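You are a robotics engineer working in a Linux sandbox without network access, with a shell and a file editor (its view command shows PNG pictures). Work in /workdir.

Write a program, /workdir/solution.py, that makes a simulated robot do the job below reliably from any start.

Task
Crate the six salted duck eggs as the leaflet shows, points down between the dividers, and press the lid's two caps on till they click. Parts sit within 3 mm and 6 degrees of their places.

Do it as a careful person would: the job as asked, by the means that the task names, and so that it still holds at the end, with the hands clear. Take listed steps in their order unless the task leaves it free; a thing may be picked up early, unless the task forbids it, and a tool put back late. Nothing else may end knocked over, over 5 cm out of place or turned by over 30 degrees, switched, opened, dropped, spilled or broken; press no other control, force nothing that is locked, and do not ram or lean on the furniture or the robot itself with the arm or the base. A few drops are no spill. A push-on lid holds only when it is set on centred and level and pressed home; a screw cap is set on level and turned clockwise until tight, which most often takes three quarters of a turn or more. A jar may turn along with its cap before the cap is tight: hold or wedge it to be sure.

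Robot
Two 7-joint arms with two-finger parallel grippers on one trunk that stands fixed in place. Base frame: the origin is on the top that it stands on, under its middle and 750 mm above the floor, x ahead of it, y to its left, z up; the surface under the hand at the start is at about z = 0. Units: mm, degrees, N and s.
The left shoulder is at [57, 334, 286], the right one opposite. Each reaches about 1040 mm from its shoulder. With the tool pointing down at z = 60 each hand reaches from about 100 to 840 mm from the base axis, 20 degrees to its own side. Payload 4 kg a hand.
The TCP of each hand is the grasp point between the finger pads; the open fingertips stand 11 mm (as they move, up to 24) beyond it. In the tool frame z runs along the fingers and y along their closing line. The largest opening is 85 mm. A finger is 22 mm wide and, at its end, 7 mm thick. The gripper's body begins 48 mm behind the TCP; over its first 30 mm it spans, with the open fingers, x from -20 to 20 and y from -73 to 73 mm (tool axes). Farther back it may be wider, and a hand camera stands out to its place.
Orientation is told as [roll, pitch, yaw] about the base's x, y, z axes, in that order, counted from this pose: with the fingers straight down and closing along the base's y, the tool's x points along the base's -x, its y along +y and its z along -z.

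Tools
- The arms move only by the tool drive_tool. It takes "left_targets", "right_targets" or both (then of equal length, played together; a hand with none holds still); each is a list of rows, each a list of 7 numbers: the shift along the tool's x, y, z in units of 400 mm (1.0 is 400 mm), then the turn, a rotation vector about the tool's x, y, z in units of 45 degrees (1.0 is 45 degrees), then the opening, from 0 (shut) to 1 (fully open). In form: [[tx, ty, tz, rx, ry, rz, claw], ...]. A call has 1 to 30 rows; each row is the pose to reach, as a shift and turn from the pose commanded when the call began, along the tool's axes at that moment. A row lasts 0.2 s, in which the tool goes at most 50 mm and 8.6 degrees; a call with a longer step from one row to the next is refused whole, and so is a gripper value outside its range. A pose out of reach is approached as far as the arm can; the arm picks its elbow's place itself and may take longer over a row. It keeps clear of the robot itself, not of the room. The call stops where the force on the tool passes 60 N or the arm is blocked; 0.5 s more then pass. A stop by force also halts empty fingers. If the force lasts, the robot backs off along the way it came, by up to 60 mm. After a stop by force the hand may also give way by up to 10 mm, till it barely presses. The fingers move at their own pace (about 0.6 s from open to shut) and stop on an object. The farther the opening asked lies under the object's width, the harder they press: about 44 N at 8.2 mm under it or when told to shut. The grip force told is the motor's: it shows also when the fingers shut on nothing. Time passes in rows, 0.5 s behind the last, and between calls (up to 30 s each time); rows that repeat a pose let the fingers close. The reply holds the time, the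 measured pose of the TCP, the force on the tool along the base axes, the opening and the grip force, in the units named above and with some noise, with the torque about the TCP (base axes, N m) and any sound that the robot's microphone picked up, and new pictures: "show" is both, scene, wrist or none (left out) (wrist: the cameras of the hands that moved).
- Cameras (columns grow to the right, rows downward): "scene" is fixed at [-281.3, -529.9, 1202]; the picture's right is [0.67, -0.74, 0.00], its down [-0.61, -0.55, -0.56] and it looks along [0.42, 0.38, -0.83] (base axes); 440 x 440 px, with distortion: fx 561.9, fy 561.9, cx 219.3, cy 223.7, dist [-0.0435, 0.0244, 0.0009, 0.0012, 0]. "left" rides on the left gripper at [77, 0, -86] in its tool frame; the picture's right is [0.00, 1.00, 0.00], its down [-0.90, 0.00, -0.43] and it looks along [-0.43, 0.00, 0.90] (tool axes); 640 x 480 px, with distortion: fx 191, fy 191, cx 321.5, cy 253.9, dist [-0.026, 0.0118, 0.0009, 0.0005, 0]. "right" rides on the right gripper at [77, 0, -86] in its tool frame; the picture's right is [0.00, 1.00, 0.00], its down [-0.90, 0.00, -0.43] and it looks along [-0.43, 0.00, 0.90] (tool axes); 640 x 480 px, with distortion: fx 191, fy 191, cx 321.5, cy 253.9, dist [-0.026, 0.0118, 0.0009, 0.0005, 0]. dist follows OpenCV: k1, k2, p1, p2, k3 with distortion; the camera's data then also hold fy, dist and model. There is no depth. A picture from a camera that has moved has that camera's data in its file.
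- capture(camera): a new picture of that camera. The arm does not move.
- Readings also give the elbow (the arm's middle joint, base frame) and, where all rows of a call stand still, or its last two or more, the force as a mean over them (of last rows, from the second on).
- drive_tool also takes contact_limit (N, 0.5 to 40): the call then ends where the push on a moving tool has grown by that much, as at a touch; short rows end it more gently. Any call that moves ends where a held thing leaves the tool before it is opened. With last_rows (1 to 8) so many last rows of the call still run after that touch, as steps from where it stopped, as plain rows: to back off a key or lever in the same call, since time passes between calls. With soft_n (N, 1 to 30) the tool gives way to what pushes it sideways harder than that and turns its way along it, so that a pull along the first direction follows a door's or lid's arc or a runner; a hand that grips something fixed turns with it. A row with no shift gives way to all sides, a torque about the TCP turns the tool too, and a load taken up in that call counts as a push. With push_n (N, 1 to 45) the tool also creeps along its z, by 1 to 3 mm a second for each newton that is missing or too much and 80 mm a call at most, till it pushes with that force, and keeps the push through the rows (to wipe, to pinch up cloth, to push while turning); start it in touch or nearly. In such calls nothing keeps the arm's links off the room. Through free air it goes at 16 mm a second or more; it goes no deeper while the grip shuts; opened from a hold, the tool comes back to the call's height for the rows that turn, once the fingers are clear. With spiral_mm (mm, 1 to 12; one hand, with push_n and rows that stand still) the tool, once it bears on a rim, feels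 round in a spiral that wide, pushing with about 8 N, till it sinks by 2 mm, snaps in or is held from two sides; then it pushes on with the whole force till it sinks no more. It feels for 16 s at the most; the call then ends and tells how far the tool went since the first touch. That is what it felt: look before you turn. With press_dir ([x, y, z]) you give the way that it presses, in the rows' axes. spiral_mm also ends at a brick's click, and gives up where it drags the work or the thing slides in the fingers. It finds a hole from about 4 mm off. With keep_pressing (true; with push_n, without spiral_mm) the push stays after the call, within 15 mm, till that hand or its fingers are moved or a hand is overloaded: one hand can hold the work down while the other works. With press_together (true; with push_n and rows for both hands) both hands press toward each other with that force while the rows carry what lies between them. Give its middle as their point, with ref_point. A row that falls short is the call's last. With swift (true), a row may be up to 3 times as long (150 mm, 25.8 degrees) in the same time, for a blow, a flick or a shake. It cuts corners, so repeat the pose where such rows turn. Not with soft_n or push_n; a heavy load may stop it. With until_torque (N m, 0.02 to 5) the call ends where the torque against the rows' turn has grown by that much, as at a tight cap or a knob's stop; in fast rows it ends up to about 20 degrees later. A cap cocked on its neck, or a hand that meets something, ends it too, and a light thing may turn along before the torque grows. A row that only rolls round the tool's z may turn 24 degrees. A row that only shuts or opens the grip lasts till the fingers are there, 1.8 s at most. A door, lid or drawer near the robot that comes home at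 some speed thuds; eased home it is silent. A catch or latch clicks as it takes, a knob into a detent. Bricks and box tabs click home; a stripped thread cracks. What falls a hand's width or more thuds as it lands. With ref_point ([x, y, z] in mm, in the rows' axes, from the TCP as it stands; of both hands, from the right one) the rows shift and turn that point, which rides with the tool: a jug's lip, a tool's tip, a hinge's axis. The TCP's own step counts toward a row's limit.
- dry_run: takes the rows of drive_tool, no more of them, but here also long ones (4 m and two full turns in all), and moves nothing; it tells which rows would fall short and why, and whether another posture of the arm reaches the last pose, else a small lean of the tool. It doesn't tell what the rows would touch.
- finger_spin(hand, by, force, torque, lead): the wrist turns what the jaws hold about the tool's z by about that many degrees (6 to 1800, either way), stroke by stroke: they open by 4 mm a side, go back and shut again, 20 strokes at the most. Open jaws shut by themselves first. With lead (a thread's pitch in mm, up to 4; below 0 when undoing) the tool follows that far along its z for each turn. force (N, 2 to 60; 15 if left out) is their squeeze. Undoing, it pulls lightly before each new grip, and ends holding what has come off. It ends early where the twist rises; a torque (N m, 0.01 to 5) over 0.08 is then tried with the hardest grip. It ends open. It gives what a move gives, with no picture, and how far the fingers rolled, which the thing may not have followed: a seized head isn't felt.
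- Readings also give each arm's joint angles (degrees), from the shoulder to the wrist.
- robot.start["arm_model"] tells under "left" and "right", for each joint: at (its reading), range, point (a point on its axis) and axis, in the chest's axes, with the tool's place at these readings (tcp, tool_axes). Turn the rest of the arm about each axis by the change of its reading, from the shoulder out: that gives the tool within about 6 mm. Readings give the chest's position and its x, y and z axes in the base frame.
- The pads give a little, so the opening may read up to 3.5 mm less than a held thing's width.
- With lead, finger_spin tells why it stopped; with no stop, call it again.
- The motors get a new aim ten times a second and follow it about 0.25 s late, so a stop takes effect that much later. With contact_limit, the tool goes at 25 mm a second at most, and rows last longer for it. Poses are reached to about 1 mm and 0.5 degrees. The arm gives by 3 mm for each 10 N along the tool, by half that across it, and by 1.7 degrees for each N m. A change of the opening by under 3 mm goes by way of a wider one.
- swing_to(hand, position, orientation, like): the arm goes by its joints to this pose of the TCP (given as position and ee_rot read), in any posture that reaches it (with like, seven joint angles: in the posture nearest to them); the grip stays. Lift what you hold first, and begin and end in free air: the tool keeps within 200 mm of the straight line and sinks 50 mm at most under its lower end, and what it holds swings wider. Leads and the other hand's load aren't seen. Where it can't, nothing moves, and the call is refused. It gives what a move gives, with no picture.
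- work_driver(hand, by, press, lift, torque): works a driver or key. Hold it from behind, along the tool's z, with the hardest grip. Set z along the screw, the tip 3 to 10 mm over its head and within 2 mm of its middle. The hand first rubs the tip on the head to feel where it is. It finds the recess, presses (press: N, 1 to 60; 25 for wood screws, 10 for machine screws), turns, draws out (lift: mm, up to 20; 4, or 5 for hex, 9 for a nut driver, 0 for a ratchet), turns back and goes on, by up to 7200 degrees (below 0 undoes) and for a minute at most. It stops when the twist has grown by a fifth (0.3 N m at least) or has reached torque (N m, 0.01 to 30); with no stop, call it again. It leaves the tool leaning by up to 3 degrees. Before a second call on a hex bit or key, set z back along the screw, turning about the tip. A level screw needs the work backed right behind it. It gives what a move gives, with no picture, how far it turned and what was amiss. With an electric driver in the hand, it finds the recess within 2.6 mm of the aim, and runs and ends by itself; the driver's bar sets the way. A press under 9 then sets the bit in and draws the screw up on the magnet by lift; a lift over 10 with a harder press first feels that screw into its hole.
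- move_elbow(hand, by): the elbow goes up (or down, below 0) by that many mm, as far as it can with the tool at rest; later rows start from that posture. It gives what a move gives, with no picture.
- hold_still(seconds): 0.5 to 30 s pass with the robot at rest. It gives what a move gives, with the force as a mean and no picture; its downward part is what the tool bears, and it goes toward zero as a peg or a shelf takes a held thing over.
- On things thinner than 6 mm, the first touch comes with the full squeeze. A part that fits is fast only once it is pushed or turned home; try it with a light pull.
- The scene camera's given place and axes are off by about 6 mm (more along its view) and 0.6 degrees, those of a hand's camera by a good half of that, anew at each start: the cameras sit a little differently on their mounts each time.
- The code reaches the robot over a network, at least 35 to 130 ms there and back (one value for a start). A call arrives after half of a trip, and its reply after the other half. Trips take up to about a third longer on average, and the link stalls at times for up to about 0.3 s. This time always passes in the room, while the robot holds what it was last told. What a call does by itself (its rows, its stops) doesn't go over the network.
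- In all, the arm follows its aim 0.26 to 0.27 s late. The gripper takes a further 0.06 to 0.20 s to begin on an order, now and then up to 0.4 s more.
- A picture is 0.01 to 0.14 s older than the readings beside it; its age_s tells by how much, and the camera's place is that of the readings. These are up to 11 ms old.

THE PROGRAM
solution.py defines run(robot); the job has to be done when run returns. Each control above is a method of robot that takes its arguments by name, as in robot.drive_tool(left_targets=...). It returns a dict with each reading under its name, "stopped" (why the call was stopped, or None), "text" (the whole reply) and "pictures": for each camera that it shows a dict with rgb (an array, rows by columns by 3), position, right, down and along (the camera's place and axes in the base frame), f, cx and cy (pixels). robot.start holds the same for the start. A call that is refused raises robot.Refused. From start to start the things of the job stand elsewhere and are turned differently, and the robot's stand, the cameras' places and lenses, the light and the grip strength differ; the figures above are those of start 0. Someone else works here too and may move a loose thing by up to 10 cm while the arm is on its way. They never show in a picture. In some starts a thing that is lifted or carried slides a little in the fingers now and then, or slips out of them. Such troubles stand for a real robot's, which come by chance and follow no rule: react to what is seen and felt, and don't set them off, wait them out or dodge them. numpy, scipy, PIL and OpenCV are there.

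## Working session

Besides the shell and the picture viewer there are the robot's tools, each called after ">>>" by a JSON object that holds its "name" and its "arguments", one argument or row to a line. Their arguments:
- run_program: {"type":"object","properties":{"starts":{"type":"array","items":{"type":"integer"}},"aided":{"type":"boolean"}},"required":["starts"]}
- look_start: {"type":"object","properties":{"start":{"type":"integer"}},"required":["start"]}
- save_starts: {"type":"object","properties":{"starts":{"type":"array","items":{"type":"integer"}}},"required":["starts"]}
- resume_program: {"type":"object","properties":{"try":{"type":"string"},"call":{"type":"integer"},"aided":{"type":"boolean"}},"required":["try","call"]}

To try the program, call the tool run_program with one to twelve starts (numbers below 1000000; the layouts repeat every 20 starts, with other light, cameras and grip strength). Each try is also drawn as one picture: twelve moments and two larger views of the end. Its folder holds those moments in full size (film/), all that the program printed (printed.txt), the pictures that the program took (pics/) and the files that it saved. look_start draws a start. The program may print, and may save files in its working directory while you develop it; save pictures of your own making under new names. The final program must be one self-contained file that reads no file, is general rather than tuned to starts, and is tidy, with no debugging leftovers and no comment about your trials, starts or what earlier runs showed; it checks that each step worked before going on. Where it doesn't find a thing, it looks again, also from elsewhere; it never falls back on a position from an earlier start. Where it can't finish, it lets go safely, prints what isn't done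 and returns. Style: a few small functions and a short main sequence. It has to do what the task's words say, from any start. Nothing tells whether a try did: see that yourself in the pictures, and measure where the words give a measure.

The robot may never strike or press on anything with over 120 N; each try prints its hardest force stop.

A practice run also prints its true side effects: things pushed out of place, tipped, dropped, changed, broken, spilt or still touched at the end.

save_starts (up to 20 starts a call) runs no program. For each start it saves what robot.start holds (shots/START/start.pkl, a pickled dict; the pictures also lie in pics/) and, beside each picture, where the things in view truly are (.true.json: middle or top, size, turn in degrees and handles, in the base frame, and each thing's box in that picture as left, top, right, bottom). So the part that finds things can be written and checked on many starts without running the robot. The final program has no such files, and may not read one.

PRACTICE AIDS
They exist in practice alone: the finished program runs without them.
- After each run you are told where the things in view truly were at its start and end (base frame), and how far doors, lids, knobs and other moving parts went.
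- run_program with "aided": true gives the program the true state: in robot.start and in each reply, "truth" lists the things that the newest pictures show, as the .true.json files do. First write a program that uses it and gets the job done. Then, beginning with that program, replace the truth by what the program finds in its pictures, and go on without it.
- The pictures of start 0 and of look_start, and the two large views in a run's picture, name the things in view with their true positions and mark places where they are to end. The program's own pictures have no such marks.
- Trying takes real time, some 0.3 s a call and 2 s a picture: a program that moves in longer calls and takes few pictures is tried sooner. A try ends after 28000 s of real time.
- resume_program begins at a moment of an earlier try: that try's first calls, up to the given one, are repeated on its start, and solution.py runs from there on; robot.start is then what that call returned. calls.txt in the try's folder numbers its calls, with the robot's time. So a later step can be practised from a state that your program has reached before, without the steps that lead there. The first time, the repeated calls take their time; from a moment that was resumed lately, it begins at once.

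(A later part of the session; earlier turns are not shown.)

```bash
cd /workdir && wc -l src/*.py && cat src/d_job.py
```

```text
  202 src/a_geometry.py
  152 src/b_vision.py
  158 src/c_hand.py
  355 src/d_job.py
  867 total


# ---------------------------------------------------------------- the parts

def grips(centre, rise, length):
    """Hand poses in a part's frame, upright and leaning about centre; a leaning fingertip needs to rise."""
    return [pose(z=rise * np.sin(np.radians(lean))) @ pose(*centre, pitch=lean) @ pose(z=length)
            for lean in range(0, 45, 5)]


def end_first(half):
    """A divider's way into its slots: one end, then the other."""
    slope = pose(z=-19, pitch=np.degrees(3.7 / half)) @ pose(z=19)
    return [pose(x, 0, z) @ slope for x, z in ((-1.5, 44), (-1.5, 30), (2, 30), (2, 23))] + [pose(0.5, 0, 19)]


@dataclass(eq=False)
class Kind:
    name: str
    shape: Shape
    rest: float                  # height of its frame where it is laid out
    least: float                 # least share of its outline that has to be seen
    top: float = None            # it is sought by the edges at this height ...
    tint: tuple = None           # ... or by this colour
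    seats: list = None           # its places, in the crate's frame
    width: float = 0             # between the fingers
    grips: list = None
    turns: tuple = (0, 180)      # yaws at which it may be picked up
    seatings: tuple = (0, 180)   # yaws at which it may be put in
    way: list = None             # poses on the way down to its seat
    slant: float = 0             # the watching camera's angle to the closing line
    swing: float = 4             # how far it may have turned in the fingers
    pushes: tuple = (8, 12, 16)  # the forces with which it is pushed down, one after another
    drop: float = 0              # it is let go this high over its seat


ANY_YAW = range(0, 360, 15)
CRATE = Kind("crate", crate_shape(), 0, 0.55, top=40.6)
LONG = Kind("long divider", divider_shape(84.6, (-SLOT_X, SLOT_X), 1), 29, 0.38, tint=(0, 0, -0.7),
            seats=[pose(z=30)], width=4, grips=grips((0, 0, 0), 11, 24), way=end_first(85))
SHORT = replace(LONG, name="short divider", shape=divider_shape(55.6, (0,), -1),
                seats=[pose(SLOT_X * s, 0, 30, yaw=90) for s in BOTH],
                grips=grips((18, 0, 0), 11, 24), way=end_first(56))
EGG = Kind("egg", egg_shape(), 40, 0.45, tint=(-5, 5, 0),
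           seats=[pose(x, y, 43.2, yaw=np.copysign(45, -x * y)) for x, y in CELLS],
           width=45, grips=grips((0, 0, -4), 10, 21.7), turns=ANY_YAW,
           way=[pose(z=42)], slant=65, swing=0, pushes=(2.5,), drop=12)
LID = Kind("lid", lid_shape(), 8, 0.55, top=45, seats=[pose(z=RIM)],
           width=14, grips=grips((0, 0, 47), 11, 24), way=[pose(z=68)])
CAP = Kind("cap", cap_shape(), 18, 0.45, tint=(1.3, -2.6, 1.3),
           seats=[pose(POST_X * s, 0, POST_TOP - 3) for s in BOTH],
           width=23, grips=grips((0, 0, 2), 7, 16), turns=ANY_YAW, seatings=ANY_YAW,
           way=[pose(z=22)], slant=65, swing=2, pushes=(18, 26, 36))
SHUT_CRATE = replace(CRATE, shape=CRATE.shape.topped(LID.shape, RIM), least=0.45, top=RIM + LID.top)
STEPS = [kind for kind in (LONG, SHORT, EGG, LID, CAP) for _ in kind.seats]


def sight(view, kind, rough=False):
    """The poses of all things of this kind in a picture, the clearest first; rough if the camera's height is unsure."""
    search, found = search_colour if kind.tint else search_edges, []
    fits = [fit([view], kind.shape, guess, (3, 3, 3 * rough, 0, 0, 2)) for error in ((-9, 0, 9) if rough else (0,))
            for guess in search(view, kind.shape, kind.rest + error, kind.tint or kind.top)]
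    for frame, score, _ in sorted(fits, key=lambda f: -f[1]):
        if score > kind.least and all(distance(frame, other) > 20 for other in found):
            found.append(frame)
    return found


def locate(views, kind, guess, spread, blockers=(), pivot=None):
    frame, score, _ = fit(views, kind.shape, guess, spread, blockers, pivot)
    if score < kind.least:
        raise Trouble(f"the {kind.name} is not where it was expected")
    return frame


def fit_fallen(views, kind, guess):
    """The pose of a part that lies near guess, any way up, after its score."""
    def settle(frame):
        for spread in np.outer((6, 4, 3, 2, 1), (1, 1, 1, 3, 3, 1)):
            frame, score, _ = fit(views, kind.shape, frame, spread)
        return score, frame

    ways = [pose(), pose(roll=180), *(pose(pitch=80, yaw=yaw) for yaw in range(0, 360, 45))]
    return max((settle(guess @ way) for way in ways), key=lambda o: o[0])


def easiest(hand, place, yaws, grip):
    """Of a part's equivalent poses the one that is easiest to hold by this grip, after its cost."""
    def cost(frame):
        crossing = max(0, -hand.side * frame[1, 2])
        return hand.strain(frame) + (2 * crossing) ** 2

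    return min(((cost(place @ pose(yaw=yaw) @ grip), place @ pose(yaw=yaw)) for yaw in yaws), key=lambda o: o[0])


def within(frame, other, half_x, half_y):
    return (abs(numbers(inv(frame) @ other)[:2]) < (half_x, half_y)).all()


def clear_turns(kind, part, obstacles):
    """The yaws at which the fewest obstacles are in the fingers' way."""
    clashes = [sum(within(part @ pose(yaw=turn), other, 30, 50) for other in obstacles) for turn in kind.turns]
    return [turn for turn, count in zip(kind.turns, clashes) if count == min(clashes)]


# ---------------------------------------------------------------- the job

class Packer:
    """The two hands, and what they know of the crate."""

    def __init__(self, robot):
        self.errors = (Trouble, robot.Refused)
        self.hands = self.left, self.right = Hand(robot, "left", 1), Hand(robot, "right", -1)
        self.left.other, self.right.other = self.right, self.left
        self.crate, self.crate_kind, self.packed = None, CRATE, []
        self.worker, self.seat, self.snags, self.nests = self.right, None, [], {}

    def persist(self, action, *arguments):
        for tries_left in reversed(range(6)):
            try:
                return action(*arguments)
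            except self.errors as trouble:
                if not tries_left:
                    raise
                print(f"Trying again: {trouble}")

    def find(self, hand, kind, rough=False):
        """Look for the crate, or for parts outside it, from one vantage after another."""
        for x, y, pitch in ((300, 0, -12), (370, 0, 0), (250, -110, -10), (300, 110, -8), (260, 0, -15)):
            vantage = pose(x, hand.side * (y + (290 if kind.seats else 40)), 230, pitch=pitch, yaw=180)
            hand.other.make_way(vantage)
            hand.station(vantage)
            view = hand.look()
            covers = [self.crate, *(sight(view, LID) if kind in (LONG, SHORT) else ())] if kind.seats else []
            found = [part for part in sight(view, kind, rough) if not any(within(c, part, 120, 75) for c in covers)]
            if found:
                return found
        raise Trouble(f"no {kind.name} is to be seen")

    def calibrate(self, hand):
        """See the crate from three sides: that tells both its place and how the camera sits on the hand."""
        views = hand.look_round(self.find(hand, CRATE, True)[0], 30)
        seen = [sight(view, CRATE, True) for view in views]
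        if not all(seen):
            raise Trouble("the crate is not where it was expected")
        system = np.vstack([np.c_[-view.camera[:3, :3], np.eye(3, 2)] for view in views])
        *shift, x, y = np.linalg.lstsq(system, np.concatenate([poses[0][:3, 3] for poses in seen]), rcond=None)[0]
        for view in views:
            view.camera = view.camera @ pose(*shift)
        self.crate, score, rest = fit(views, CRATE.shape, pose(x, y, yaw=numbers(seen[1][0])[5]), (1, 1, 0, 0, 0, 1),
                                      camera_spread=(1.5, 1.5, 1.5, 0.4, 0.4, 0.4))
        if score < 0.75:
            raise Trouble("the three views of the crate do not agree")
        hand.mount = hand.mount @ pose(*shift) @ rest

    def find_crate(self, hand):
        """Seek the crate anew; of its two equivalent poses keep the one that it had."""
        found = self.find(hand, self.crate_kind)[0]
        self.crate = min(found, found @ pose(yaw=180), key=lambda frame: turn_between(frame, self.crate))

    @property
    def goal(self):
        return self.crate @ self.seat

    def contents(self):
        return [(kind.shape, self.crate @ seat) for kind, seat in self.packed]

    def inspect(self, *blockers):
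        """Take a picture with each hand, update the crate's pose from both, and align each of them with it."""
        views, shape, blockers = [hand.look() for hand in self.hands], self.crate_kind.shape, [*self.contents(), *blockers]
        crate = fit(views, shape, self.crate, (2, 2, 0, 0, 0, 1), blockers)[0]
        for view in views:
            fit([view], shape, crate, (0,) * 6, blockers, camera_spread=(0.4, 0.4, 0.4, 0.1, 0.1, 0.1))
        self.crate = locate(views, self.crate_kind, crate, (0,) * 6, blockers)
        return views

    def scout(self, kind):
        return self.left if kind is EGG else self.right

    def choose(self, kind):
        """Find a part and settle its seat and its hand; returns its pose and the grip with the least strain."""
        scout = self.scout(kind)
        part, *others = self.find(scout, kind)
        turns = clear_turns(kind, part, others + self.snags)
        free = [seat for seat in kind.seats if all(distance(seat, taken) > 1 for _, taken in self.packed)]
        free.sort(key=lambda seat: -scout.reach(self.crate @ seat))
        nearer = sum(scout.reach(other) < scout.reach(part) for other in others)
        self.seat = free[min(nearer, len(free) - 1)]  # the most cramped parts get the roomiest seats

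        def option(hand, grip):
            cost, turned = easiest(hand, part, turns, grip)
            cost += easiest(hand, self.goal, kind.seatings, grip)[0]
            return cost + tilt(grip) / 20 + (hand is not scout), hand, turned, grip

        _, self.worker, part, grip = min((option(h, g) for h in self.hands for g in kind.grips), key=lambda o: o[0])
        return part, grip

    def pick(self, kind, part, grip):
        hand = self.worker
        hand.other.make_way(part)
        hand.opening = kind.width + 20
        hand.travel(raised(part @ grip, 50))
        part = locate([hand.look()], kind, part, (3, 3, 0, 0, 0, 1.5), pivot=pose(*part[:3, 3]))
        hand.opening = kind.width + 13
        if not hand.move(raised(part @ grip, 30), part @ grip, step=5, contact_limit=4):
            self.snags.append(part @ pose(y=45))
            raise Trouble(f"the fingers met something by the {kind.name}")
        part = locate([hand.look()], kind, part, (1, 1, 0, 0, 0, 1), pivot=pose(*part[:3, 3]))
        self.nests.setdefault(kind, part)
        hand.grip(kind.width - 9)
        hand.load, hand.source = inv(grip), part
        hand.load[:3, 3] = carry(inv(hand.frame), part[:3, 3]) * (1, 0, 1)
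        if not (abs(hand.gap - kind.width) < 4.5 and hand.rise(40, step=10) and hand.holds()):
            hand.grip(max(hand.gap, kind.width) + 20)
            self.snags.append(part @ pose(y=45))
            raise Trouble(f"the {kind.name} is not in the fingers")

    def lower(self, kind):
        """Take the load along its way, then push it down ever harder; tells whether it has come home."""
        def height():
            return (hand.frame @ hand.load - self.goal)[2, 3] - kind.drop

        hand = self.worker
        stops = [self.goal @ stop @ inv(hand.load) for stop in (*kind.way, pose(z=kind.drop + 4))]
        hand.sounds.clear()
        if hand.move(stops[0]) and hand.move(*stops, step=3, contact_limit=8):
            hand.move(stops[-1])
        for force in kind.pushes:
            if height() < 11 and hand.holds():
                hand.rise(-height() - 0.7 * force, step=1, contact_limit=force)
                if height() < 3.5 and hand.holds() and (kind is not CAP or hand.clicked()):
                    return True
        return False

    def insert(self, kind):
        """Bring a part down into a seat; it is still held at the end."""
        self.worker.other.make_way()
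        if self.worker.holds():
            self.find_crate(self.worker.other)
        else:
            self.pick(kind, *self.choose(kind))
        hand = self.worker
        self.seat = inv(self.crate) @ easiest(hand, self.goal, kind.seatings, inv(hand.load))[1]
        hover = raised(self.goal @ kind.way[0] @ inv(hand.load), 5)
        hand.other.make_way(hover)
        hand.travel(hover, 190 if kind is LID else 175)
        hand.other.watch(hover, kind.slant)
        held = hand.frame @ hand.load
        hand.load = inv(hand.frame) @ locate(self.inspect((kind.shape, held)), replace(kind, least=0.3), held,
                                             (3, 0, 3, 0, kind.swing, 0), pivot=hand.frame @ pose(z=-15))
        if not self.lower(kind):
            hand.rise(hover[2, 3] - hand.aim[2, 3], step=10)
            raise Trouble(f"the {kind.name} did not go home")

    def check(self, kind):
        """Rise a little and tell how the part sits, in the frame of its seat."""
        self.worker.rise(20)
        views = self.inspect((kind.shape, self.goal))
        spread = (0, 0, 0, 8, 8, 0) if kind is EGG else (1, 1, 2, 1, 2, 1)
        blockers = [(CRATE.shape, self.crate), *self.contents()]
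        offset = inv(self.goal) @ locate(views, kind, self.goal, spread, blockers, pivot=raised(self.goal, -10))
        if kind is not EGG and (norm(offset[:3, 3]) > 3 or tilt(offset) > 6):
            raise Trouble(f"the {kind.name} does not sit right")
        return offset

    def release(self, kind):
        self.worker.grip(kind.width + 5)
        self.worker.rise(35, step=20)
        return self.persist(self.check, kind)

    def straighten(self, offset):
        """Turn a leaning egg upright in its cell, by 12 degrees at most, from a grip that leans half as far."""
        hand, share = self.worker, min(1, 12 / tilt(offset))
        half, whole = (self.goal @ between(np.eye(4), offset, 1, turn) for turn in (share / 2, share))
        grip = min(EGG.grips, key=lambda g: hand.strain(self.goal @ g) + tilt(g) / 20)
        grip = raised(half @ grip, 11.3 + 0.55 * tilt(half))  # the fingertips stay over the dividers
        hand.move(raised(grip, 30))
        hand.move(raised(grip, 25), grip, step=3, contact_limit=4)
        hand.grip(EGG.width - 9)
        hand.load = inv(hand.frame) @ whole
        hand.rise(6)
        self.lower(replace(EGG, way=[pose(z=7)], drop=0))

    def put_back(self):
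        hand = self.worker
        if hand.holds():
            hand.other.make_way(hand.source)
            hand.travel(raised(hand.source @ inv(hand.load), 20), 190)
            hand.rise(-23, step=2, contact_limit=3)
            hand.grip(hand.gap + 10)

    def restore(self, kind):
        """Take a fallen part back to where its kind was laid out, more upright by up to 65 degrees.
        Tells whether there was one."""
        hand = self.worker = self.scout(kind)
        for guess in self.find(hand, replace(kind, least=0.25), True)[:4]:
            score, part = fit_fallen(hand.look_round(guess, -25), kind, guess)
            part = max((part @ pose(yaw=turn) for turn in kind.turns), key=lambda frame: frame[2, 0])
            lean = max(0, heading(part[2, 2::-2]) - 20)
            grip = pose(pitch=lean) @ raised(kind.grips[0], 3)
            if score > 0.5 and tilt(part @ grip) < 35 and (tilt(part) > 12 or abs(part[2, 3] - kind.rest) > 3):
                self.pick(kind, part, grip)
                rest = pose(z=-12, pitch=min(0, 45 - lean)) @ pose(z=12)
                hand.source = easiest(hand, self.nests[kind], kind.turns, rest @ grip)[1] @ rest
                return True
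        return False

    def recover(self, kind):
        for _ in range(5):
            self.persist(self.put_back)
            if not self.persist(self.restore, kind):
                return
        raise Trouble(f"the {kind.name} could not be set upright")

    def pack(self, kind):
        try:
            self.persist(self.insert, kind)
        except self.errors:
            self.recover(kind)
            self.persist(self.insert, kind)
        offset = self.release(kind)
        for _ in range(5):
            if kind is EGG and tilt(offset) > 3.5:
                self.straighten(offset)
                offset = self.release(kind)
        if tilt(offset) > 6:
            raise Trouble(f"the {kind.name} does not stand upright")
        self.packed.append((kind, self.seat))
        self.snags.clear()
        if kind is LID:
            self.crate_kind = SHUT_CRATE

    def withdraw(self):
        """Put back what is still held, and take the hands clear."""
        self.put_back()
        self.worker.other.make_way()
        self.worker.make_way()


def run(robot):
    packer = Packer(robot)
    try:
        for hand in packer.hands:
            packer.persist(hand.get_ready)
        for hand in packer.hands:
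            packer.persist(packer.calibrate, hand)
        for kind in STEPS:
            packer.pack(kind)
        print("The crate is packed and both caps have clicked.")
    except packer.errors as trouble:
        print(f"Stopped: {trouble}. Not done:", ", ".join(kind.name for kind in STEPS[len(packer.packed):]))
    try:
        packer.persist(packer.withdraw)
    except packer.errors as trouble:
        print(f"The hands are not clear: {trouble}")
```

```bash
cd /workdir && cat src/c_hand.py
```

```text
# ---------------------------------------------------------------- moving

TOOL = np.diag([-1.0, 1, -1, 1])
CAMERA, WRIST = (-77, 0, 86), (0, 0, 309)
FAR_X = 500
BODY = [(0, 0, -20), (0, 0, 50), CAMERA, (0, 0, 120), (0, 0, 210), WRIST]


def between(a, b, share, turn_share=None):
    """The pose that lies that share of the way from a to b."""
    turn = Rotation.from_matrix(b[:3, :3] @ a[:3, :3].T).as_rotvec()
    frame = a + share * (b - a)
    frame[:3, :3] = Rotation.from_rotvec(turn * (turn_share or share)).as_matrix() @ a[:3, :3]
    return frame


def turn_between(a, b):
    return np.degrees(Rotation.from_matrix(b[:3, :3] @ a[:3, :3].T).magnitude())


class Hand:
    """One arm. Its frame lies at the TCP: z up the wrist, y along the closing line, the camera at -x."""

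    def __init__(self, robot, name, side):
        self.robot, self.name, self.side, self.other = robot, name, side, None
        self.shoulder, self.mount = np.array([60, 330 * side, 286]), np.eye(4)
        self.load, self.source, self.sounds = None, None, []
        self.read(robot.start)
        self.aim, self.opening = self.frame, 85

    def read(self, reply):
        self.reply, self.gap = reply, reply[self.name + "_finger_gap"]
        self.frame = pose(*reply[self.name + "_position"], *reply[self.name + "_ee_rot"])
        self.sounds += re.findall(r"\b(?:snap|click|pop)\b", reply["text"])

    def drive(self, path, options):
        rows = [np.r_[s[:3, 3] / 400, Rotation.from_matrix(s[:3, :3]).as_rotvec(degrees=True) / 45,
                      self.opening / 85].tolist() for s in TOOL @ inv(self.aim) @ path @ TOOL]
        self.read(self.robot.drive_tool(**{self.name + "_targets": rows}, **options))
        short, askew = distance(path[-1], self.frame), turn_between(path[-1], self.frame)
        there = not self.reply["stopped"] and short < 12 and askew < 4
        self.aim = between(path[-1], self.frame, 0.5 if there and short < 5 else 1, 0.2 if askew < 1.5 else 1)
        return there

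    def move(self, *stops, step=40, **options):
        """Go through these poses in straight lines; tells whether the last one was reached."""
        path = []
        for a, b in zip((self.aim, *stops), stops):
            count = 1 + int(max(distance(a, b) / step, turn_between(a, b) / 8))
            path += [between(a, b, (k + 1) / count) for k in range(count)]
        return all(self.drive(path[k:k + 30], options) for k in range(0, len(path), 30))

    def grip(self, opening):
        self.opening = np.clip(opening, 0, 85)
        self.move(self.aim, self.aim)

    def rise(self, by, **options):
        return self.move(raised(self.aim, by), **options)

    def holds(self):
        return self.gap > 1.5 and self.reply[self.name + "_finger_force"] > 2

    def clicked(self):
        return self.sounds[-1:] in (["snap"], ["click"])

    def reach(self, frame):
        return norm(carry(frame, WRIST) - self.shoulder)

    def easy_yaw(self, frame):
        """The yaw that leaves the last joint in the middle of its range."""
        return heading(carry(frame, WRIST) - self.shoulder) + 180

    def twist(self, frame):
        return wrap(numbers(frame)[5] - self.easy_yaw(frame))

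    def strain(self, frame):
        """Near 0 for an easy pose; it grows toward the arm's limits and toward the other arm's shoulder."""
        reach, twist, room = self.reach(frame), abs(self.twist(frame)), norm(frame[:2, 3] - self.other.shoulder[:2])
        limits = (300 - reach) / 35, (272 - reach) / 8, (reach - 670) / 16, (twist - 110) / 50, (185 - room) / 13
        return max(0, *limits) ** 2 + twist / 1000

    def eased(self, frame, least=295):
        """The pose, shifted outward if the wrist would be too near the shoulder."""
        while self.reach(frame) < least:
            frame = pose(*3 * unit(frame[:2, 3] - self.shoulder[:2])) @ frame
        return frame

    def travel(self, target, height=160):
        """Up, across at that height or more (upright in the middle of a wide turn), and warily down to target."""
        start, end = (np.r_[numbers(f)[:5], self.easy_yaw(f) + self.twist(f)] for f in (self.aim, target))
        start[2], end[2] = max(start[2], height), max(end[2], height)
        stops = np.linspace(start, end, 2 + int(max(abs(end - start) / (80, 80, 80, 15, 15, 15))))
        for stop in stops:
            roll, pitch = stop[3:5] * min(80, abs(stop[5] - start[5]), abs(stop[5] - end[5])) / 80
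            stop[2:5] += np.hypot(roll, pitch), -roll, -pitch
        least = min(295, self.reach(pose(*start)), self.reach(pose(*end)))
        across = self.move(*(self.eased(pose(*stop), least) for stop in stops))
        if not across or (target[2, 3] < height and not self.move(target, step=5, contact_limit=6)):
            raise Trouble(f"the {self.name} hand was stopped on its way")

    def swing(self, frame, last_joint=0):
        """Go there in the elbow-up posture, from which the whole table is within the joints' ranges."""
        place = numbers(frame).tolist()
        self.read(self.robot.swing_to(hand=self.name, position=place[:3], orientation=place[3:],
                                      like=[0, 10, 0, 120, 0, 55, last_joint]))
        self.aim = self.frame
        if distance(frame, self.frame) > 5 or turn_between(frame, self.frame) > 2:
            raise Trouble(f"the {self.name} arm did not reach its working posture")

    def get_ready(self):
        self.move(pose(360, 330 * self.side, 200))
        self.robot.move_elbow(hand=self.name, by=200)
        self.swing(pose(360, 330 * self.side, 200, yaw=90 * self.side), 90)

    def station(self, frame):
        """Go to a place in free air, and unwind the arm there if it has wound up."""
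        self.travel(frame, frame[2, 3])
        if abs(self.reply[self.name + "_joint angles"][2]) > 50:
            self.swing(frame)

    def make_way(self, *places):
        """Wait on this hand's own side, clear of the other hand and of these places."""
        out = max(self.side * place[1, 3] for place in (self.other.frame, *places))
        spot = pose(380, self.side * max(330, out + 300), 200, yaw=180)
        if distance(spot, self.frame) > 20:
            self.station(spot)

    def watch(self, work, slant):
        """Come as close as will do to the other hand's pose, to see it at that angle to its closing line."""
        def option(bearing, turn, lean, away):
            near = pose(*work[:2, 3], min(work[2, 3] + 35 + away, 215), yaw=bearing * self.side)
            near = near @ pose(150 + away, pitch=lean) @ pose(yaw=turn)
            aside, body = pose(0, 60 * self.side, 40) @ near, carry(near, BODY)
            room = min(norm(body[:, None] - carry(work, BODY), axis=2).min() - 160, FAR_X - body[:3, 0].max(), 0)
            sight = 90 - abs(angle_between(unit(carry(near, CAMERA)[:2] - work[:2, 3]), work[:2, 1]) - 90)
            flaws = room / 30, (sight - slant) / 50, (abs(turn) - 70) / 40, away / 80
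            return 3 * max(self.strain(near), self.strain(aside)) + norm(flaws) ** 2, near, aside

        choices = itertools.product(range(0, 120, 15), (-70, -45, 45, 70, 95), (0, 18), (0, 40))
        _, near, aside = min(itertools.starmap(option, choices), key=lambda o: o[0])
        self.opening = 10
        with suppress(Trouble):
            self.travel(aside)
            self.move(near)

    def look_round(self, place, beyond):
        """Pictures of a place from three sides, with the fingers that far beyond it."""
        self.other.make_way(place)
        views, self.opening = [], 85
        for twist in (-90, 0, 90):
            self.travel(self.eased(pose(*place[:2, 3], 150, yaw=self.easy_yaw(place) + twist) @ pose(beyond)), 150)
            views.append(self.look())
        return views

    def look(self):
        picture = self.robot.capture(camera=self.name)["pictures"][self.name]
        return View(picture, self.mount, [(gripper_shape(hand.gap), hand.frame) for hand in (self, self.other)])
```

```bash
cd /workdir && cat src/a_geometry.py src/b_vision.py
```

```text
"""Crate six salted duck eggs: long divider, short dividers, eggs, lid, caps.

Every part is located by fitting its edges to the hand cameras' pictures. One hand
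works while the other watches from the side. Poses are 4 x 4 matrices; mm, degrees, N.
"""
import itertools
import re
from contextlib import suppress
from dataclasses import dataclass, replace

import cv2
import numpy as np
from scipy import fft, ndimage
from scipy.spatial import ConvexHull
from scipy.spatial.transform import Rotation

inv, norm = np.linalg.inv, np.linalg.norm
BOTH = (-1, 1)


class Trouble(Exception):
    """A step did not work."""


# ---------------------------------------------------------------- poses

def pose(x=0.0, y=0.0, z=0.0, roll=0.0, pitch=0.0, yaw=0.0):
    frame = np.eye(4)
    frame[:3, :3] = Rotation.from_euler("xyz", [roll, pitch, yaw], degrees=True).as_matrix()
    frame[:3, 3] = x, y, z
    return frame


def numbers(frame):
    """x, y, z, roll, pitch and yaw of a pose."""
    return np.r_[frame[:3, 3], Rotation.from_matrix(frame[:3, :3]).as_euler("xyz", degrees=True)]


def carry(frame, points):
    return np.asarray(points) @ frame[:3, :3].T + frame[:3, 3]


def raised(frame, by):
    return pose(z=by) @ frame


def heading(vector):
    return np.degrees(np.arctan2(vector[1], vector[0]))


def wrap(angle):
    return (angle + 180) % 360 - 180


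def unit(vectors):
    return vectors / (norm(vectors, axis=-1, keepdims=True) + 1e-12)


def angle_between(a, b):
    return np.degrees(np.arccos(np.clip(a @ b, -1, 1)))


def tilt(frame):
    return angle_between(frame[:3, 2], (0, 0, 1))


def distance(a, b):
    return norm(a[:3, 3] - b[:3, 3])


# ---------------------------------------------------------------- the parts' shapes

def line(a, b, step=4):
    """Rows of point and direction along a straight edge."""
    a, b = np.array(a, float), np.array(b, float)
    count = max(1, round(norm(b - a) / step))
    return np.array([np.r_[a + (b - a) * (k + 0.5) / count, unit(b - a)] for k in range(count)])


def polygon(corners):
    return np.vstack([line(a, b) for a, b in zip(corners, np.roll(corners, 1, axis=0))])


def rectangle(x0, x1, y0, y1, z):
    return polygon([(x0, y0, z), (x1, y0, z), (x1, y1, z), (x0, y1, z)])


def circle(x, y, z, radius, count=24):
    a = np.linspace(0, 2 * np.pi, count, endpoint=False)
    return np.c_[x + radius * np.cos(a), y + radius * np.sin(a), z + 0 * a, -np.sin(a), np.cos(a), 0 * a]


def lathe(x, y, heights, radii):
    """Rows of point and outward normal on a body of revolution."""
    out = circle(0, 0, 0, 1, 72)[:, :3]
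    return np.vstack([np.c_[(x, y, z) + r * out, unit(dz * out - (0, 0, dr))] for z, r, dz, dr
                      in zip(heights, radii, np.gradient(heights), np.gradient(radii))])


def box(x0, x1, y0, y1, z0, z1):
    return np.array(list(itertools.product((x0, x1), (y0, y1), (z0, z1))), float)


def drum(x, y, z0, z1, radius):
    return np.vstack([circle(x, y, z, radius, 12)[:, :3] for z in (z0, z1)])


class Shape:
    """Convex solids that hide what is behind them, sharp edges, and a smooth skin."""

    def __init__(self, solids, edges=(), skin=()):
        self.pieces, self.corners = (solids, edges, skin), np.vstack(solids)
        self.solids = [np.unique(ConvexHull(s).equations.round(4), axis=0) for s in solids]
        self.edges = np.vstack([np.zeros((0, 6)), *edges])
        self.skin = np.vstack([np.zeros((0, 6)), *skin])

    def topped(self, other, height):
        """This shape with another one on it, at that height."""
        return Shape(*([*own, *(rows + height * np.eye(rows.shape[1])[2] for rows in added)]
                       for own, added in zip(self.pieces, other.pieces)))

    def outline(self, eye):
        """The edges and the skin's silhouette as seen from eye."""
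        sight = unit(self.skin[:, :3] - eye)
        rim = abs((sight * self.skin[:, 3:]).sum(1)) < 0.045
        return np.vstack([self.edges, np.c_[self.skin[rim, :3], np.cross(sight[rim], self.skin[rim, 3:])]])

    def hides(self, eye, points):
        hidden = np.zeros(len(points), bool)
        for planes in self.solids:
            rate = (points - eye) @ planes[:, :3].T + 1e-9
            meet = -(planes[:, :3] @ eye + planes[:, 3] + 0.3) / rate
            hidden |= np.where(rate < 0, meet, 0).max(1) < np.where(rate > 0, meet, 1).min(1)
        return hidden


POST_X, POST_TOP, RIM, SLOT_X = 98, 101, 41, 29
CELLS = [(x, y) for x in (-58, 0, 58) for y in (-29.5, 29.5)]


def crate_shape():
    solids = [box(86 * s, 110 * s, -65, 65, 0, 40.6) for s in BOTH]
    solids += [box(-110, 110, 57 * s, 65 * s, 0, 40.6) for s in BOTH]
    solids += [drum(POST_X * s, 0, RIM, POST_TOP, 5) for s in BOTH]
    edges = [rectangle(-109.8, 109.8, -64.8, 64.8, 40.6), rectangle(-86.2, 86.2, -57.2, 57.2, 40.6)]
    edges += [circle(x, y, 25.1, 21.5) for x, y in CELLS]
    return Shape(solids, edges, [lathe(POST_X * s, 0, np.arange(46, 97, 4.0), np.full(13, 5.0)) for s in BOTH])


def lid_shape():
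    solids, edges = [box(-40, 40, -7, 7, 45, 70), box(-87, 87, -8, 8, 40, 45)], []
    for s in BOTH:
        solids += [box(-108.6, 108.6, 18.2 * s, 43.7 * s, 40, 45), drum(POST_X * s, 0, 0, 46, 12),
                   box(87.2 * s, 108.6 * s, -64.7, 64.7, -3, 39.7)]
        edges += [rectangle(-108.6, 108.6, 18.2 * s, 43.7 * s, 45), line((-86, 7.9 * s, 45), (86, 7.9 * s, 45)),
                  circle(POST_X * s, 0, 46.2, 12), circle(POST_X * s, 0, 46.2, 5.5)]
        for t in BOTH:
            edges.append(polygon([(x * s, 64.7 * t, z) for x, z in ((87.2, 0), (108.6, 0), (108.6, 39.7), (87.2, 39.7))]))
            edges += [line((x * s, 45 * t, 39.7), (x * s, 64.7 * t, 39.7)) for x in (87.2, 108.6)]
            edges += [line((x * s, 12 * t, 0), (x * s, 64.7 * t, 0)) for x in (87.2, 108.6)]
    return Shape(solids, edges)


def divider_shape(half, notches, side):
    """A plate about its middle, notched half way from above (side 1) or from below (-1)."""
    notch = [(-4.6, 18.7), (-2.7, 16.7), (-2.7, -1), (2.7, -1), (2.7, 16.7), (4.6, 18.7)]
    profile = [(half, 18.7), (half, -18.7), (-half, -18.7), (-half, 18.7)] + [(n + x, z) for n in notches for x, z in notch]
    edges = [polygon([(x, 1.8 * s, z * side) for x, z in profile]) for s in BOTH]
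    edges += [line((x, -1, z * side), (x, 1, z * side), 0.5) for x, z in profile if abs(z) > 18]
    stops = [-half] + [n + 2.7 * s for n in notches for s in BOTH] + [half]
    teeth = [box(a, b, -1.9, 1.9, -16.7, 16.7) for a, b in zip(stops[::2], stops[1::2])]
    return Shape([box(-half, half, -1.9, 1.9, -18.7 * side, -side)] + teeth, edges)


def egg_shape():
    """An egg about its middle, point down."""
    t = -np.cos(np.linspace(0, np.pi, 49))
    skin = lathe(0, 0, 31 * t, 22.35 * np.sqrt(1 - t * t) * (1 + 0.14 * t))
    return Shape([skin.reshape(49, 72, 6)[::6, ::6, :3].reshape(-1, 3)], skin=[skin[144:-144]])


def cap_shape():
    """A cap about its middle, without its shallow dome."""
    edges = [circle(0, 0, z, radius, 48) for z, radius in ((8, 11.4), (-10, 11.4), (-10, 5.3))]
    return Shape([drum(0, 0, -10, 8, 11.4)], edges, [lathe(0, 0, np.arange(-9, 8, 2.0), np.full(9, 11.4))])


def fingertip(gap):
    """How far the fingertips stand beyond the TCP."""
    return np.interp(gap, [0, 23, 45, 60, 85], [24, 24, 21.7, 18.6, 11])


def gripper_shape(gap):
    half, tip = gap / 2, fingertip(gap)
    solids = [box(-18, 18, -22, 22, 49, 80), box(-33, 33, -38, 38, 76, 320)]
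    for s in BOTH:
        solids.append(box(-12.5, 12.5, (half - 0.5) * s, (half + 10) * s, -tip - 1.5, 40 - tip))
        solids.append(np.vstack([box(-9, 9, (half + 6) * s, (half + 15) * s, 14 - tip, 30 - tip),
                                 box(-20, 20, (half - 0.5) * s, (half + 32) * s, 40 - tip, 60 - tip),
                                 box(-20, 20, 6 * s, 50 * s, 72, 90)]))
    return Shape(solids)


# ---------------------------------------------------------------- seeing

CELL = 2.5
TABLE = np.mgrid[60:620:CELL, -600:600:CELL].transpose(1, 2, 0)


class View:
    """A picture, its camera's pose, and the (shape, pose) pairs of the hands that block it."""

    def __init__(self, picture, mount, hands):
        self.picture, self.hands = picture, hands
        self.camera = pose(*picture["position"])
        axes = np.transpose([picture[key] for key in ("right", "down", "along")])
        self.camera[:3, :3] = Rotation.from_matrix(axes).as_matrix()
        self.camera = self.camera @ mount
        self.rgb = cv2.GaussianBlur(np.float32(picture["rgb"]), (0, 0), 0.8)
        grey = self.rgb.mean(2, keepdims=True)
        self.vivid = (2 * self.rgb - grey) * (120 / max(20, np.percentile(grey, 75)))

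    def project(self, points):
        """Pixels of base-frame points; what is behind the camera lands outside the picture."""
        local = carry(inv(self.camera), points)
        x, y = (np.clip(local[..., k] / np.maximum(local[..., 2], 1e-3), -3, 3) for k in (0, 1))
        lens, r = self.picture, x * x + y * y
        k1, k2, p1, p2, k3 = lens.get("dist", np.zeros(5))
        gain = 1 + r * (k1 + r * (k2 + r * k3))
        x, y = x * gain + 2 * p1 * x * y + p2 * (r + 2 * x * x), y * gain + p1 * (r + 2 * y * y) + 2 * p2 * x * y
        return np.stack([lens["f"] * x + lens["cx"], lens.get("fy", lens["f"]) * y + lens["cy"]], -1)

    def shows(self, points, blockers=()):
        pixels = self.project(points)
        seen = ((pixels > 4) & (pixels < np.array(self.rgb.shape[1::-1]) - 5)).all(1)
        for shape, frame in [*self.hands, *blockers]:
            back = inv(frame)
            seen[seen] = ~shape.hides(carry(back, self.camera[:3, 3]), carry(back, points[seen]))
        return seen

    def plan(self, image, height):
        """The image laid flat on the level plane at that height, and where it is valid."""
        points = np.dstack([TABLE, np.full(TABLE.shape[:2], height)])
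        seen = self.shows(points[::4, ::4].reshape(-1, 3)).reshape(points[::4, ::4, 0].shape)
        return sample(image, self.project(points)), np.kron(ndimage.binary_erosion(seen), np.ones((4, 4)))

    def edge_peaks(self, pixels, normals, offsets):
        """Strength, 0 to 1, of the edges that cross each normal at each offset."""
        tangents = normals[:, None, ::-1] * (1, -1)
        spots = pixels[:, None] + normals[:, None] * offsets[:, None]

        def slope(step, side):
            return norm(sum(sample(self.vivid, spots + k * side + step) - sample(self.vivid, spots + k * side - step)
                            for k in (-1, 0, 1)), axis=2) / 3

        across, along = slope(0.75 * normals[:, None], tangents), slope(0.75 * tangents, normals[:, None])
        strength = np.maximum(across - 1.5 * along, 0) ** 2
        peak = across >= ndimage.maximum_filter1d(across, 7, axis=1, mode="constant", cval=np.inf)
        return peak * strength / (strength + 36)


def sample(image, pixels):
    return cv2.remap(image, np.float32(pixels), None, cv2.INTER_CUBIC, borderMode=cv2.BORDER_REPLICATE)


def edge_evidence(view, shape, frame, pivot, blockers, offsets):
    """For each visible outline point: the edges near it, and how far it moves across itself
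    for a step of the thing about pivot (six columns) and of the camera (six more)."""
    outline = shape.outline(carry(inv(frame), view.camera[:3, 3]))
    outline = outline[view.shows(carry(frame, outline[:, :3]), [(shape, frame), *blockers])]
    if len(outline) == 0:
        return np.zeros((0, len(offsets))), np.zeros((0, 12))
    points = carry(frame, outline[:, :3])
    pixels = view.project(points)
    normals = unit(view.project(carry(frame, outline[:, :3] + 0.1 * outline[:, 3:])) - pixels)[:, ::-1] * (1, -1)
    steps = [about @ pose(*step) @ inv(about) for about, size in ((pivot, 0.01), (view.camera, -0.01))
             for step in np.eye(6) * size]
    rates = [((view.project(carry(step, points)) - pixels) * normals).sum(1) * 100 for step in steps]
    return view.edge_peaks(pixels, normals, offsets), np.transpose(rates)


def best_step(peaks, rates, offsets, spread, moved):
    """The step that lays the outline on the most edges: random trials, then least squares."""
    trials = np.random.default_rng(0).normal(size=(1500, 12)) * spread * np.linspace(0, 1.2, 1500)[:, None]
    blurred = ndimage.gaussian_filter1d(ndimage.maximum_filter1d(peaks, 5, axis=1), 3, axis=1, mode="constant")
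    bins = np.clip(np.rint((trials @ rates.T - offsets[0]) * 4), 0, len(offsets) - 1).astype(int)
    step = trials[blurred[np.arange(len(peaks)), bins].sum(1).argmax()]
    for width in (2, 1.5, 1, 1, 0.7, 0.7, 0.7):
        nearness = peaks * np.exp(-0.5 * ((offsets - (rates @ step)[:, None]) / width) ** 2)
        weight, scaled = nearness.max(1), rates * spread
        pull = scaled.T @ (weight * offsets[nearness.argmax(1)]) - moved / np.maximum(spread, 1e-9)
        step = spread * np.linalg.solve(scaled.T * weight @ scaled + np.eye(12), pull)
    return step, weight.sum() / max(len(weight), 25)


def fit(views, shape, frame, spread, blockers=(), pivot=None, camera_spread=(0,) * 6):
    """Refine a pose that is unsure by spread (about pivot). Returns the pose, the share of the
    outline that lies on edges, and the correction that was made to the views' cameras."""
    spread, moved, mount = np.r_[spread, camera_spread], np.zeros(12), np.eye(4)
    pivot = frame if pivot is None else pivot
    for reach in (14, 5, 3):
        offsets = np.arange(-reach, reach + 0.1, 0.25)
        evidence = [edge_evidence(view, shape, frame, pivot, blockers, offsets) for view in views]
        step, score = best_step(*map(np.vstack, zip(*evidence)), offsets, spread, moved)
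        moved += step
        frame, pivot = pivot @ pose(*step[:6]) @ inv(pivot) @ frame, pivot @ pose(*step[:6])
        mount = mount @ pose(*step[6:])
        for view in views:
            view.camera = view.camera @ pose(*step[6:])
    return frame, score, mount


def summits(scores, count):
    """Indices of the highest local maxima of a map of the table."""
    cells = np.argwhere((scores == ndimage.maximum_filter(scores, 7)) & (scores > 0))
    return sorted(map(tuple, cells), key=lambda cell: -scores[cell])[:count]


def search_edges(view, shape, rest, top):
    """Likely poses of a thing that rests at that height, from the level edges of its top."""
    plan, valid = view.plan(view.vivid, rest + top)
    dx, dy = np.gradient(cv2.GaussianBlur(plan, (0, 0), 0.8), axis=(0, 1))
    field = ((dx + 1j * dy) ** 2).sum(2)
    spectrum = fft.fft2(np.complex64(field * valid / (abs(field) + 60)))
    edges = shape.edges[(abs(shape.edges[:, 2] - top) < 2) & (abs(shape.edges[:, 5]) < 0.1)]
    places, ways = edges[:, :2] @ (1, 1j) / CELL, edges[:, 3:5] @ (1, 1j)
    yaws, scores = np.arange(-180, 0, 2.5), []
    for turn in np.exp(1j * np.radians(yaws)):
        stencil, cells = np.zeros_like(spectrum), np.round(places * turn)
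        stencil[cells.real.astype(int), cells.imag.astype(int)] = -(ways * turn) ** 2
        scores.append(fft.ifft2(spectrum * fft.fft2(stencil).conj()).real)
    best = np.argmax(scores, 0)
    return [pose(*TABLE[cell], rest, yaw=yaws[best[cell]]) for cell in summits(np.max(scores, 0), 4)]


def search_colour(view, shape, rest, tint):
    """Likely poses of a thing that rests at that height: patches that stand out in that
    mix of red, green and blue, and keep its size over several thresholds."""
    length, width, tall = np.ptp(shape.corners, axis=0)
    paring = 0.35 * (width - 3)  # this parts round things that touch
    image = np.float32(np.log(view.rgb + 4) @ tint)
    plans, valid = np.stack([view.plan(image, rest + min(0.36 * tall, 15) * s) for s in (-1, 0, 1)], 1)
    plan = ndimage.grey_closing(np.where(valid, plans, image.max()).min(0), 4)
    votes, yaws = np.zeros((2, *plan.shape))
    for level in np.arange(np.percentile(plans[valid > 0], 70) + 0.15, image.max(), 0.06):
        cores = ndimage.distance_transform_edt(plan > level) * CELL > paring
        for contour in cv2.findContours(np.uint8(cores).T.copy(), cv2.RETR_LIST, cv2.CHAIN_APPROX_NONE)[0]:
            (x, y), (a, b), yaw = cv2.minAreaRect(contour)
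            fits = np.allclose(np.sort((a, b)) * CELL + 2 * paring, (width, length), atol=13)
            if fits and cv2.contourArea(contour, oriented=True) <= 0:
                votes[round(x), round(y)] += 1
                yaws[round(x), round(y)] = yaw + 90 * (a < b)
    support = ndimage.gaussian_filter(votes, 2) * (votes > 0) - 0.1
    return [pose(*TABLE[cell], rest, yaw=yaws[cell]) for cell in summits(support, 12)]
```

```bash
cd /workdir && cat dev/B dev/S dev/L dev/x_slip.py dev/hooks.py dev/ed.py
```

```text
#!/bin/bash
cd /workdir; cat src/*.py $* dev/hooks.py > solution.py; python3 -c "import solution"
#!/usr/bin/env python3
"summary of runs: S RUNNO"
import sys,re,glob,numpy as np
for d in sys.argv[1:]:
  for f in sorted(glob.glob(f'/workdir/runs/{int(d):03d}_*/log.txt')):
    L=[l.rstrip() for l in open(f)]; o=f.split('/')[3]
    for h in 'lr':
        J=np.array([eval(re.search(r' j (\[[^]]*\])',l).group(1)) for l in L if re.match(r'\d+ drive '+h,l)][1:] or [[0]*7])
        o+=' | '+' '.join('j%d %d'%(k+1,abs(J[:,k]).max()) for k in (0,3,6))+' sw%d'%sum(bool(re.match(r'\d+ swing '+h,l)) for l in L)
    print(o,'| tilts',' '.join(re.search(r'tilt (\S+)',l).group(1)+('/'+l.split()[-1] if 'true' in l else '') for l in L if 'RESULT egg' in l),'| low',' '.join(l.split()[-1] for l in L if 'lowered' in l))
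    last=''
    for l in L:
        s=re.sub(r'F \[[^]]*\]|hand out of reach, approached as far as the arm can|; the commanded pose is now the measured one|\(1 is at the shoulder\)','',l).strip()
        if l[:1].isdigit(): last=l.split()[0]
        if re.search('left the tool|thud|pop|leant|REFUSED|passed its|blocked',l) or ('out of reach' in l and 'move_' not in l): print('  ',s[:230])
        if 'FINAL' in l: print('  ',s)
        if 'PRINT' in l and 'packed' not in l: print('   @'+last,s[6:100])
#!/bin/bash
sed -n "/^$2 /,/^$3 /p" /workdir/runs/$1/log.txt | sed -E "${J:-s/ j \[[^]]*\]//}" | sed -E 's/stops so far: [0-9]+, the hardest at [0-9]+ N//; s/; the commanded pose is now the measured one//' | sed -E "s,\{.contact_limit.: ([0-9.]+)\},cl\1,; s,stopped in row,row," | cut -c1-${W:-170} | grep -v -E "capture|INHAND|${X:-zzz}"

# deliberate slips
SLIPS = {"egg": [2, 5], "cap": [1], "lid": []}
_travel, COUNT = Hand.travel, {}
_pick = Packer.pick
ARM = []
def pick(self, kind, part, grip):
    _pick(self, kind, part, grip); COUNT[kind.name] = COUNT.get(kind.name, 0) + 1
    if COUNT[kind.name] in SLIPS.get(kind.name, []): ARM.append((self.worker, kind))
Packer.pick = pick
def travel(hand, *a):
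    if not (ARM and ARM[0][0] is hand): return _travel(hand, *a)
    kind = ARM.pop()[1]; robot = hand.robot; rng = np.random.default_rng()
    class R:
        def drive_tool(s, **kw):
            rows = kw[hand.name + "_targets"]; k = int(rng.integers(2, max(3, min(7, len(rows) - 2)))); rows = rows[:k + 3]
            for r in rows[k:]: r[6] = (kind.width + 12) / 85
            hand.read(robot.drive_tool(**{hand.name + "_targets": rows})); hand.robot = robot; hand.aim = hand.frame; hand.opening = kind.width + 12
            raise Trouble("%s dropped at row %d" % (kind.name, k))
    hand.robot = R(); _travel(hand, *a)
Hand.travel = travel
_ff = fit_fallen
def fit_fallen(views, kind, guess):
    s, f = _ff(views, kind, guess); t = min(SPY[0].truth, key=lambda t: norm(f[:3, 3] - t["centre"]) + 999 * (not t["name"].endswith(kind.name)))
    log("PRINT fallen", kind.name, f[:3, 3], "%.0f score %.2f" % (tilt(f), s), "true", t["centre"], t["tilt"]); return s, f

# ================= dev hooks
import pickle, os
np.set_printoptions(precision=1, suppress=True, linewidth=200)
class Spy:
    def __init__(s, robot):
        s.r, s.start, s.Refused, s.n = robot, robot.start, robot.Refused, 0
        s.truth = robot.start.get("truth"); s.f = open("log.txt", "w"); s.known = set(); s.note(robot.start, quiet=True)
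    def note(s, r, quiet=False):
        if r.get("truth"): r["truth"] = [t for t in r["truth"] if "tilt" in t]
        for t in r.get("truth") or []:
            key = (t["name"], tuple(t["centre"]), t["tilt"], t["yaw"] if "egg" != t["name"][-3:] and "cap" not in t["name"] else 0)
            if key not in s.known:
                new = not quiet and not any(k[0] == key[0] and norm(np.subtract(k[1], key[1])) < 6 for k in s.known)
                free = all(r[h + "_finger_force"] < 4 or r[h + "_finger_gap"] < 1 or norm(np.subtract(r[h + "_position"], key[1])) > 60 for h in ("left", "right") if h + "_position" in r)
                s.known.add(key); s.log("      TRUE", *key, "MOVED@%d" % s.n if new and free else "")
        if r.get("truth"): s.truth = r["truth"]
    def log(s, *a): print(*a, file=s.f, flush=True)
    def __getattr__(s, name):
        def call(**kw):
            try: r = getattr(s.r, name)(**kw)
            except s.r.Refused as e:
                s.log("REFUSED", name, e); raise
            s.n += 1
            h = kw.get("hand") or kw.get("camera") or ("left" if "left_targets" in kw else "right")
            if name in ("capture", "dry_run"): s.log(s.n, name, h); s.note(r); return r
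            extra = [l for l in r["text"].split("\n") if l and not l.startswith(("left_", "right_", "chest", "t:")) and "joints allow" not in l]
            extra = [e.replace("the force on the tool changed by as much as was asked; the commanded pose now lies on the row's line, as far along as the tool got", "TOUCH") for e in extra]
            s.log(s.n, name[:5], h[0], r["t"], {k: (len(v) if k.endswith("targets") else v) for k, v in kw.items() if k not in ("hand", "position", "orientation", "like") and not k.endswith("targets")} or "",
                  r[h + "_position"], r[h + "_ee_rot"], "F", r[h + "_contact_force"], "g", r[h + "_finger_gap"], r[h + "_finger_force"], "j", [int(a) for a in r[h + "_joint angles"]], *extra)
            s.note(r)
            if r.get("truth") and r[h + "_finger_force"] > 4 and r[h + "_finger_gap"] > 1:
                H = pose(*r[h + "_position"], *r[h + "_ee_rot"])
                t = min((t for t in r["truth"] if "board" not in t["name"] and "crate" not in t["name"]), key=lambda t: norm(carry(H, (0, 0, -25)) - t["centre"]))
                s.log("      INHAND", t["name"], carry(inv(H), t["centre"]), t["tilt"])
            return r
        return call
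SPY = []
def log(*a): SPY[0].log("   ", *a)
_look = Hand.look
def look(self):
    v = _look(self)
    p = dict(v.picture); p["rgb"] = cv2.imencode(".png", p["rgb"])[1]
    pickle.dump(dict(picture=p, mount=self.mount, hands=[(h.gap, h.frame) for h in (self, self.other)], truth=SPY[0].truth), open(f"v{SPY[0].n:03d}_{self.name}.pkl", "wb"))
    return v
Hand.look = look
_fit = fit
def fit(views, shape, frame, spread, *a, **k):
    out = _fit(views, shape, frame, spread, *a, **k)
    if not (len(views) == 1 and "camera_spread" in k): log("fit", len(views), np.ptp(shape.corners, axis=0).round().astype(int), numbers(out[0]), "d", numbers(inv(frame) @ out[0]), "score %.2f" % out[1])
    return out
_print = print
def print(*a, **k):
    _print(*a, **k)
    if "file" not in k: log("PRINT", *a)
_pack = Packer.pack
def pack(self, kind):
    log("=====", kind.name); _pack(self, kind)
Packer.pack = pack
_lower = Packer.lower
def lower(self, kind):
    hand = self.worker; goal = self.goal; log("held", hand.name, numbers(hand.load)); r = _lower(self, kind)
    log("lowered %s%s%.0f:%.1f" % ("" if r else "!", hand.name[0], tilt(hand.load), (hand.frame @ hand.load - goal)[2, 3])); return r
Packer.lower = lower
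_check = Packer.check
def check(self, kind):
    o = _check(self, kind); seat = self.seat; extra = ()
    if SPY[0].truth:
        t = min(SPY[0].truth, key=lambda t: norm((self.crate @ seat)[:3, 3] - t['centre']) + 999 * (not t['name'].endswith(kind.name))); extra = ('true', carry(inv(self.crate @ seat), t['centre']), t['tilt'])
    log('RESULT', kind.name, numbers(o), 'tilt %.1f' % tilt(o), *extra); return o
Packer.check = check
_run = run
def run(robot):
    SPY.append(Spy(robot))
    _run(SPY[0])
    T = SPY[0].truth or []
    for c in (t for t in T if t["name"] == "egg crate"):
        C = pose(*c["centre"][:2], yaw=c["yaw"]); out = []
        for kind, seat in [(k, s) for k in (LONG, SHORT, EGG, LID, CAP) for s in k.seats]:
            P = (C @ seat)[:3, 3] + (0, 0, 35 * (kind is LID))
            t = min(T, key=lambda t: norm(P - t['centre']) + 999 * (not t['name'].endswith(kind.name))); out.append("%.0f/%d" % (norm(P - t["centre"]), t["tilt"]))
        log("FINAL", *out)
def sub(f,a,b):
    f={'g':'a_geometry','v':'b_vision','h':'c_hand','j':'d_job'}.get(f,f); f=f if '/' in f else f'/workdir/src/{f}.py'
    s=open(f).read(); assert s.count(a)==1,(f,a,s.count(a)); open(f,'w').write(s.replace(a,b))
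```

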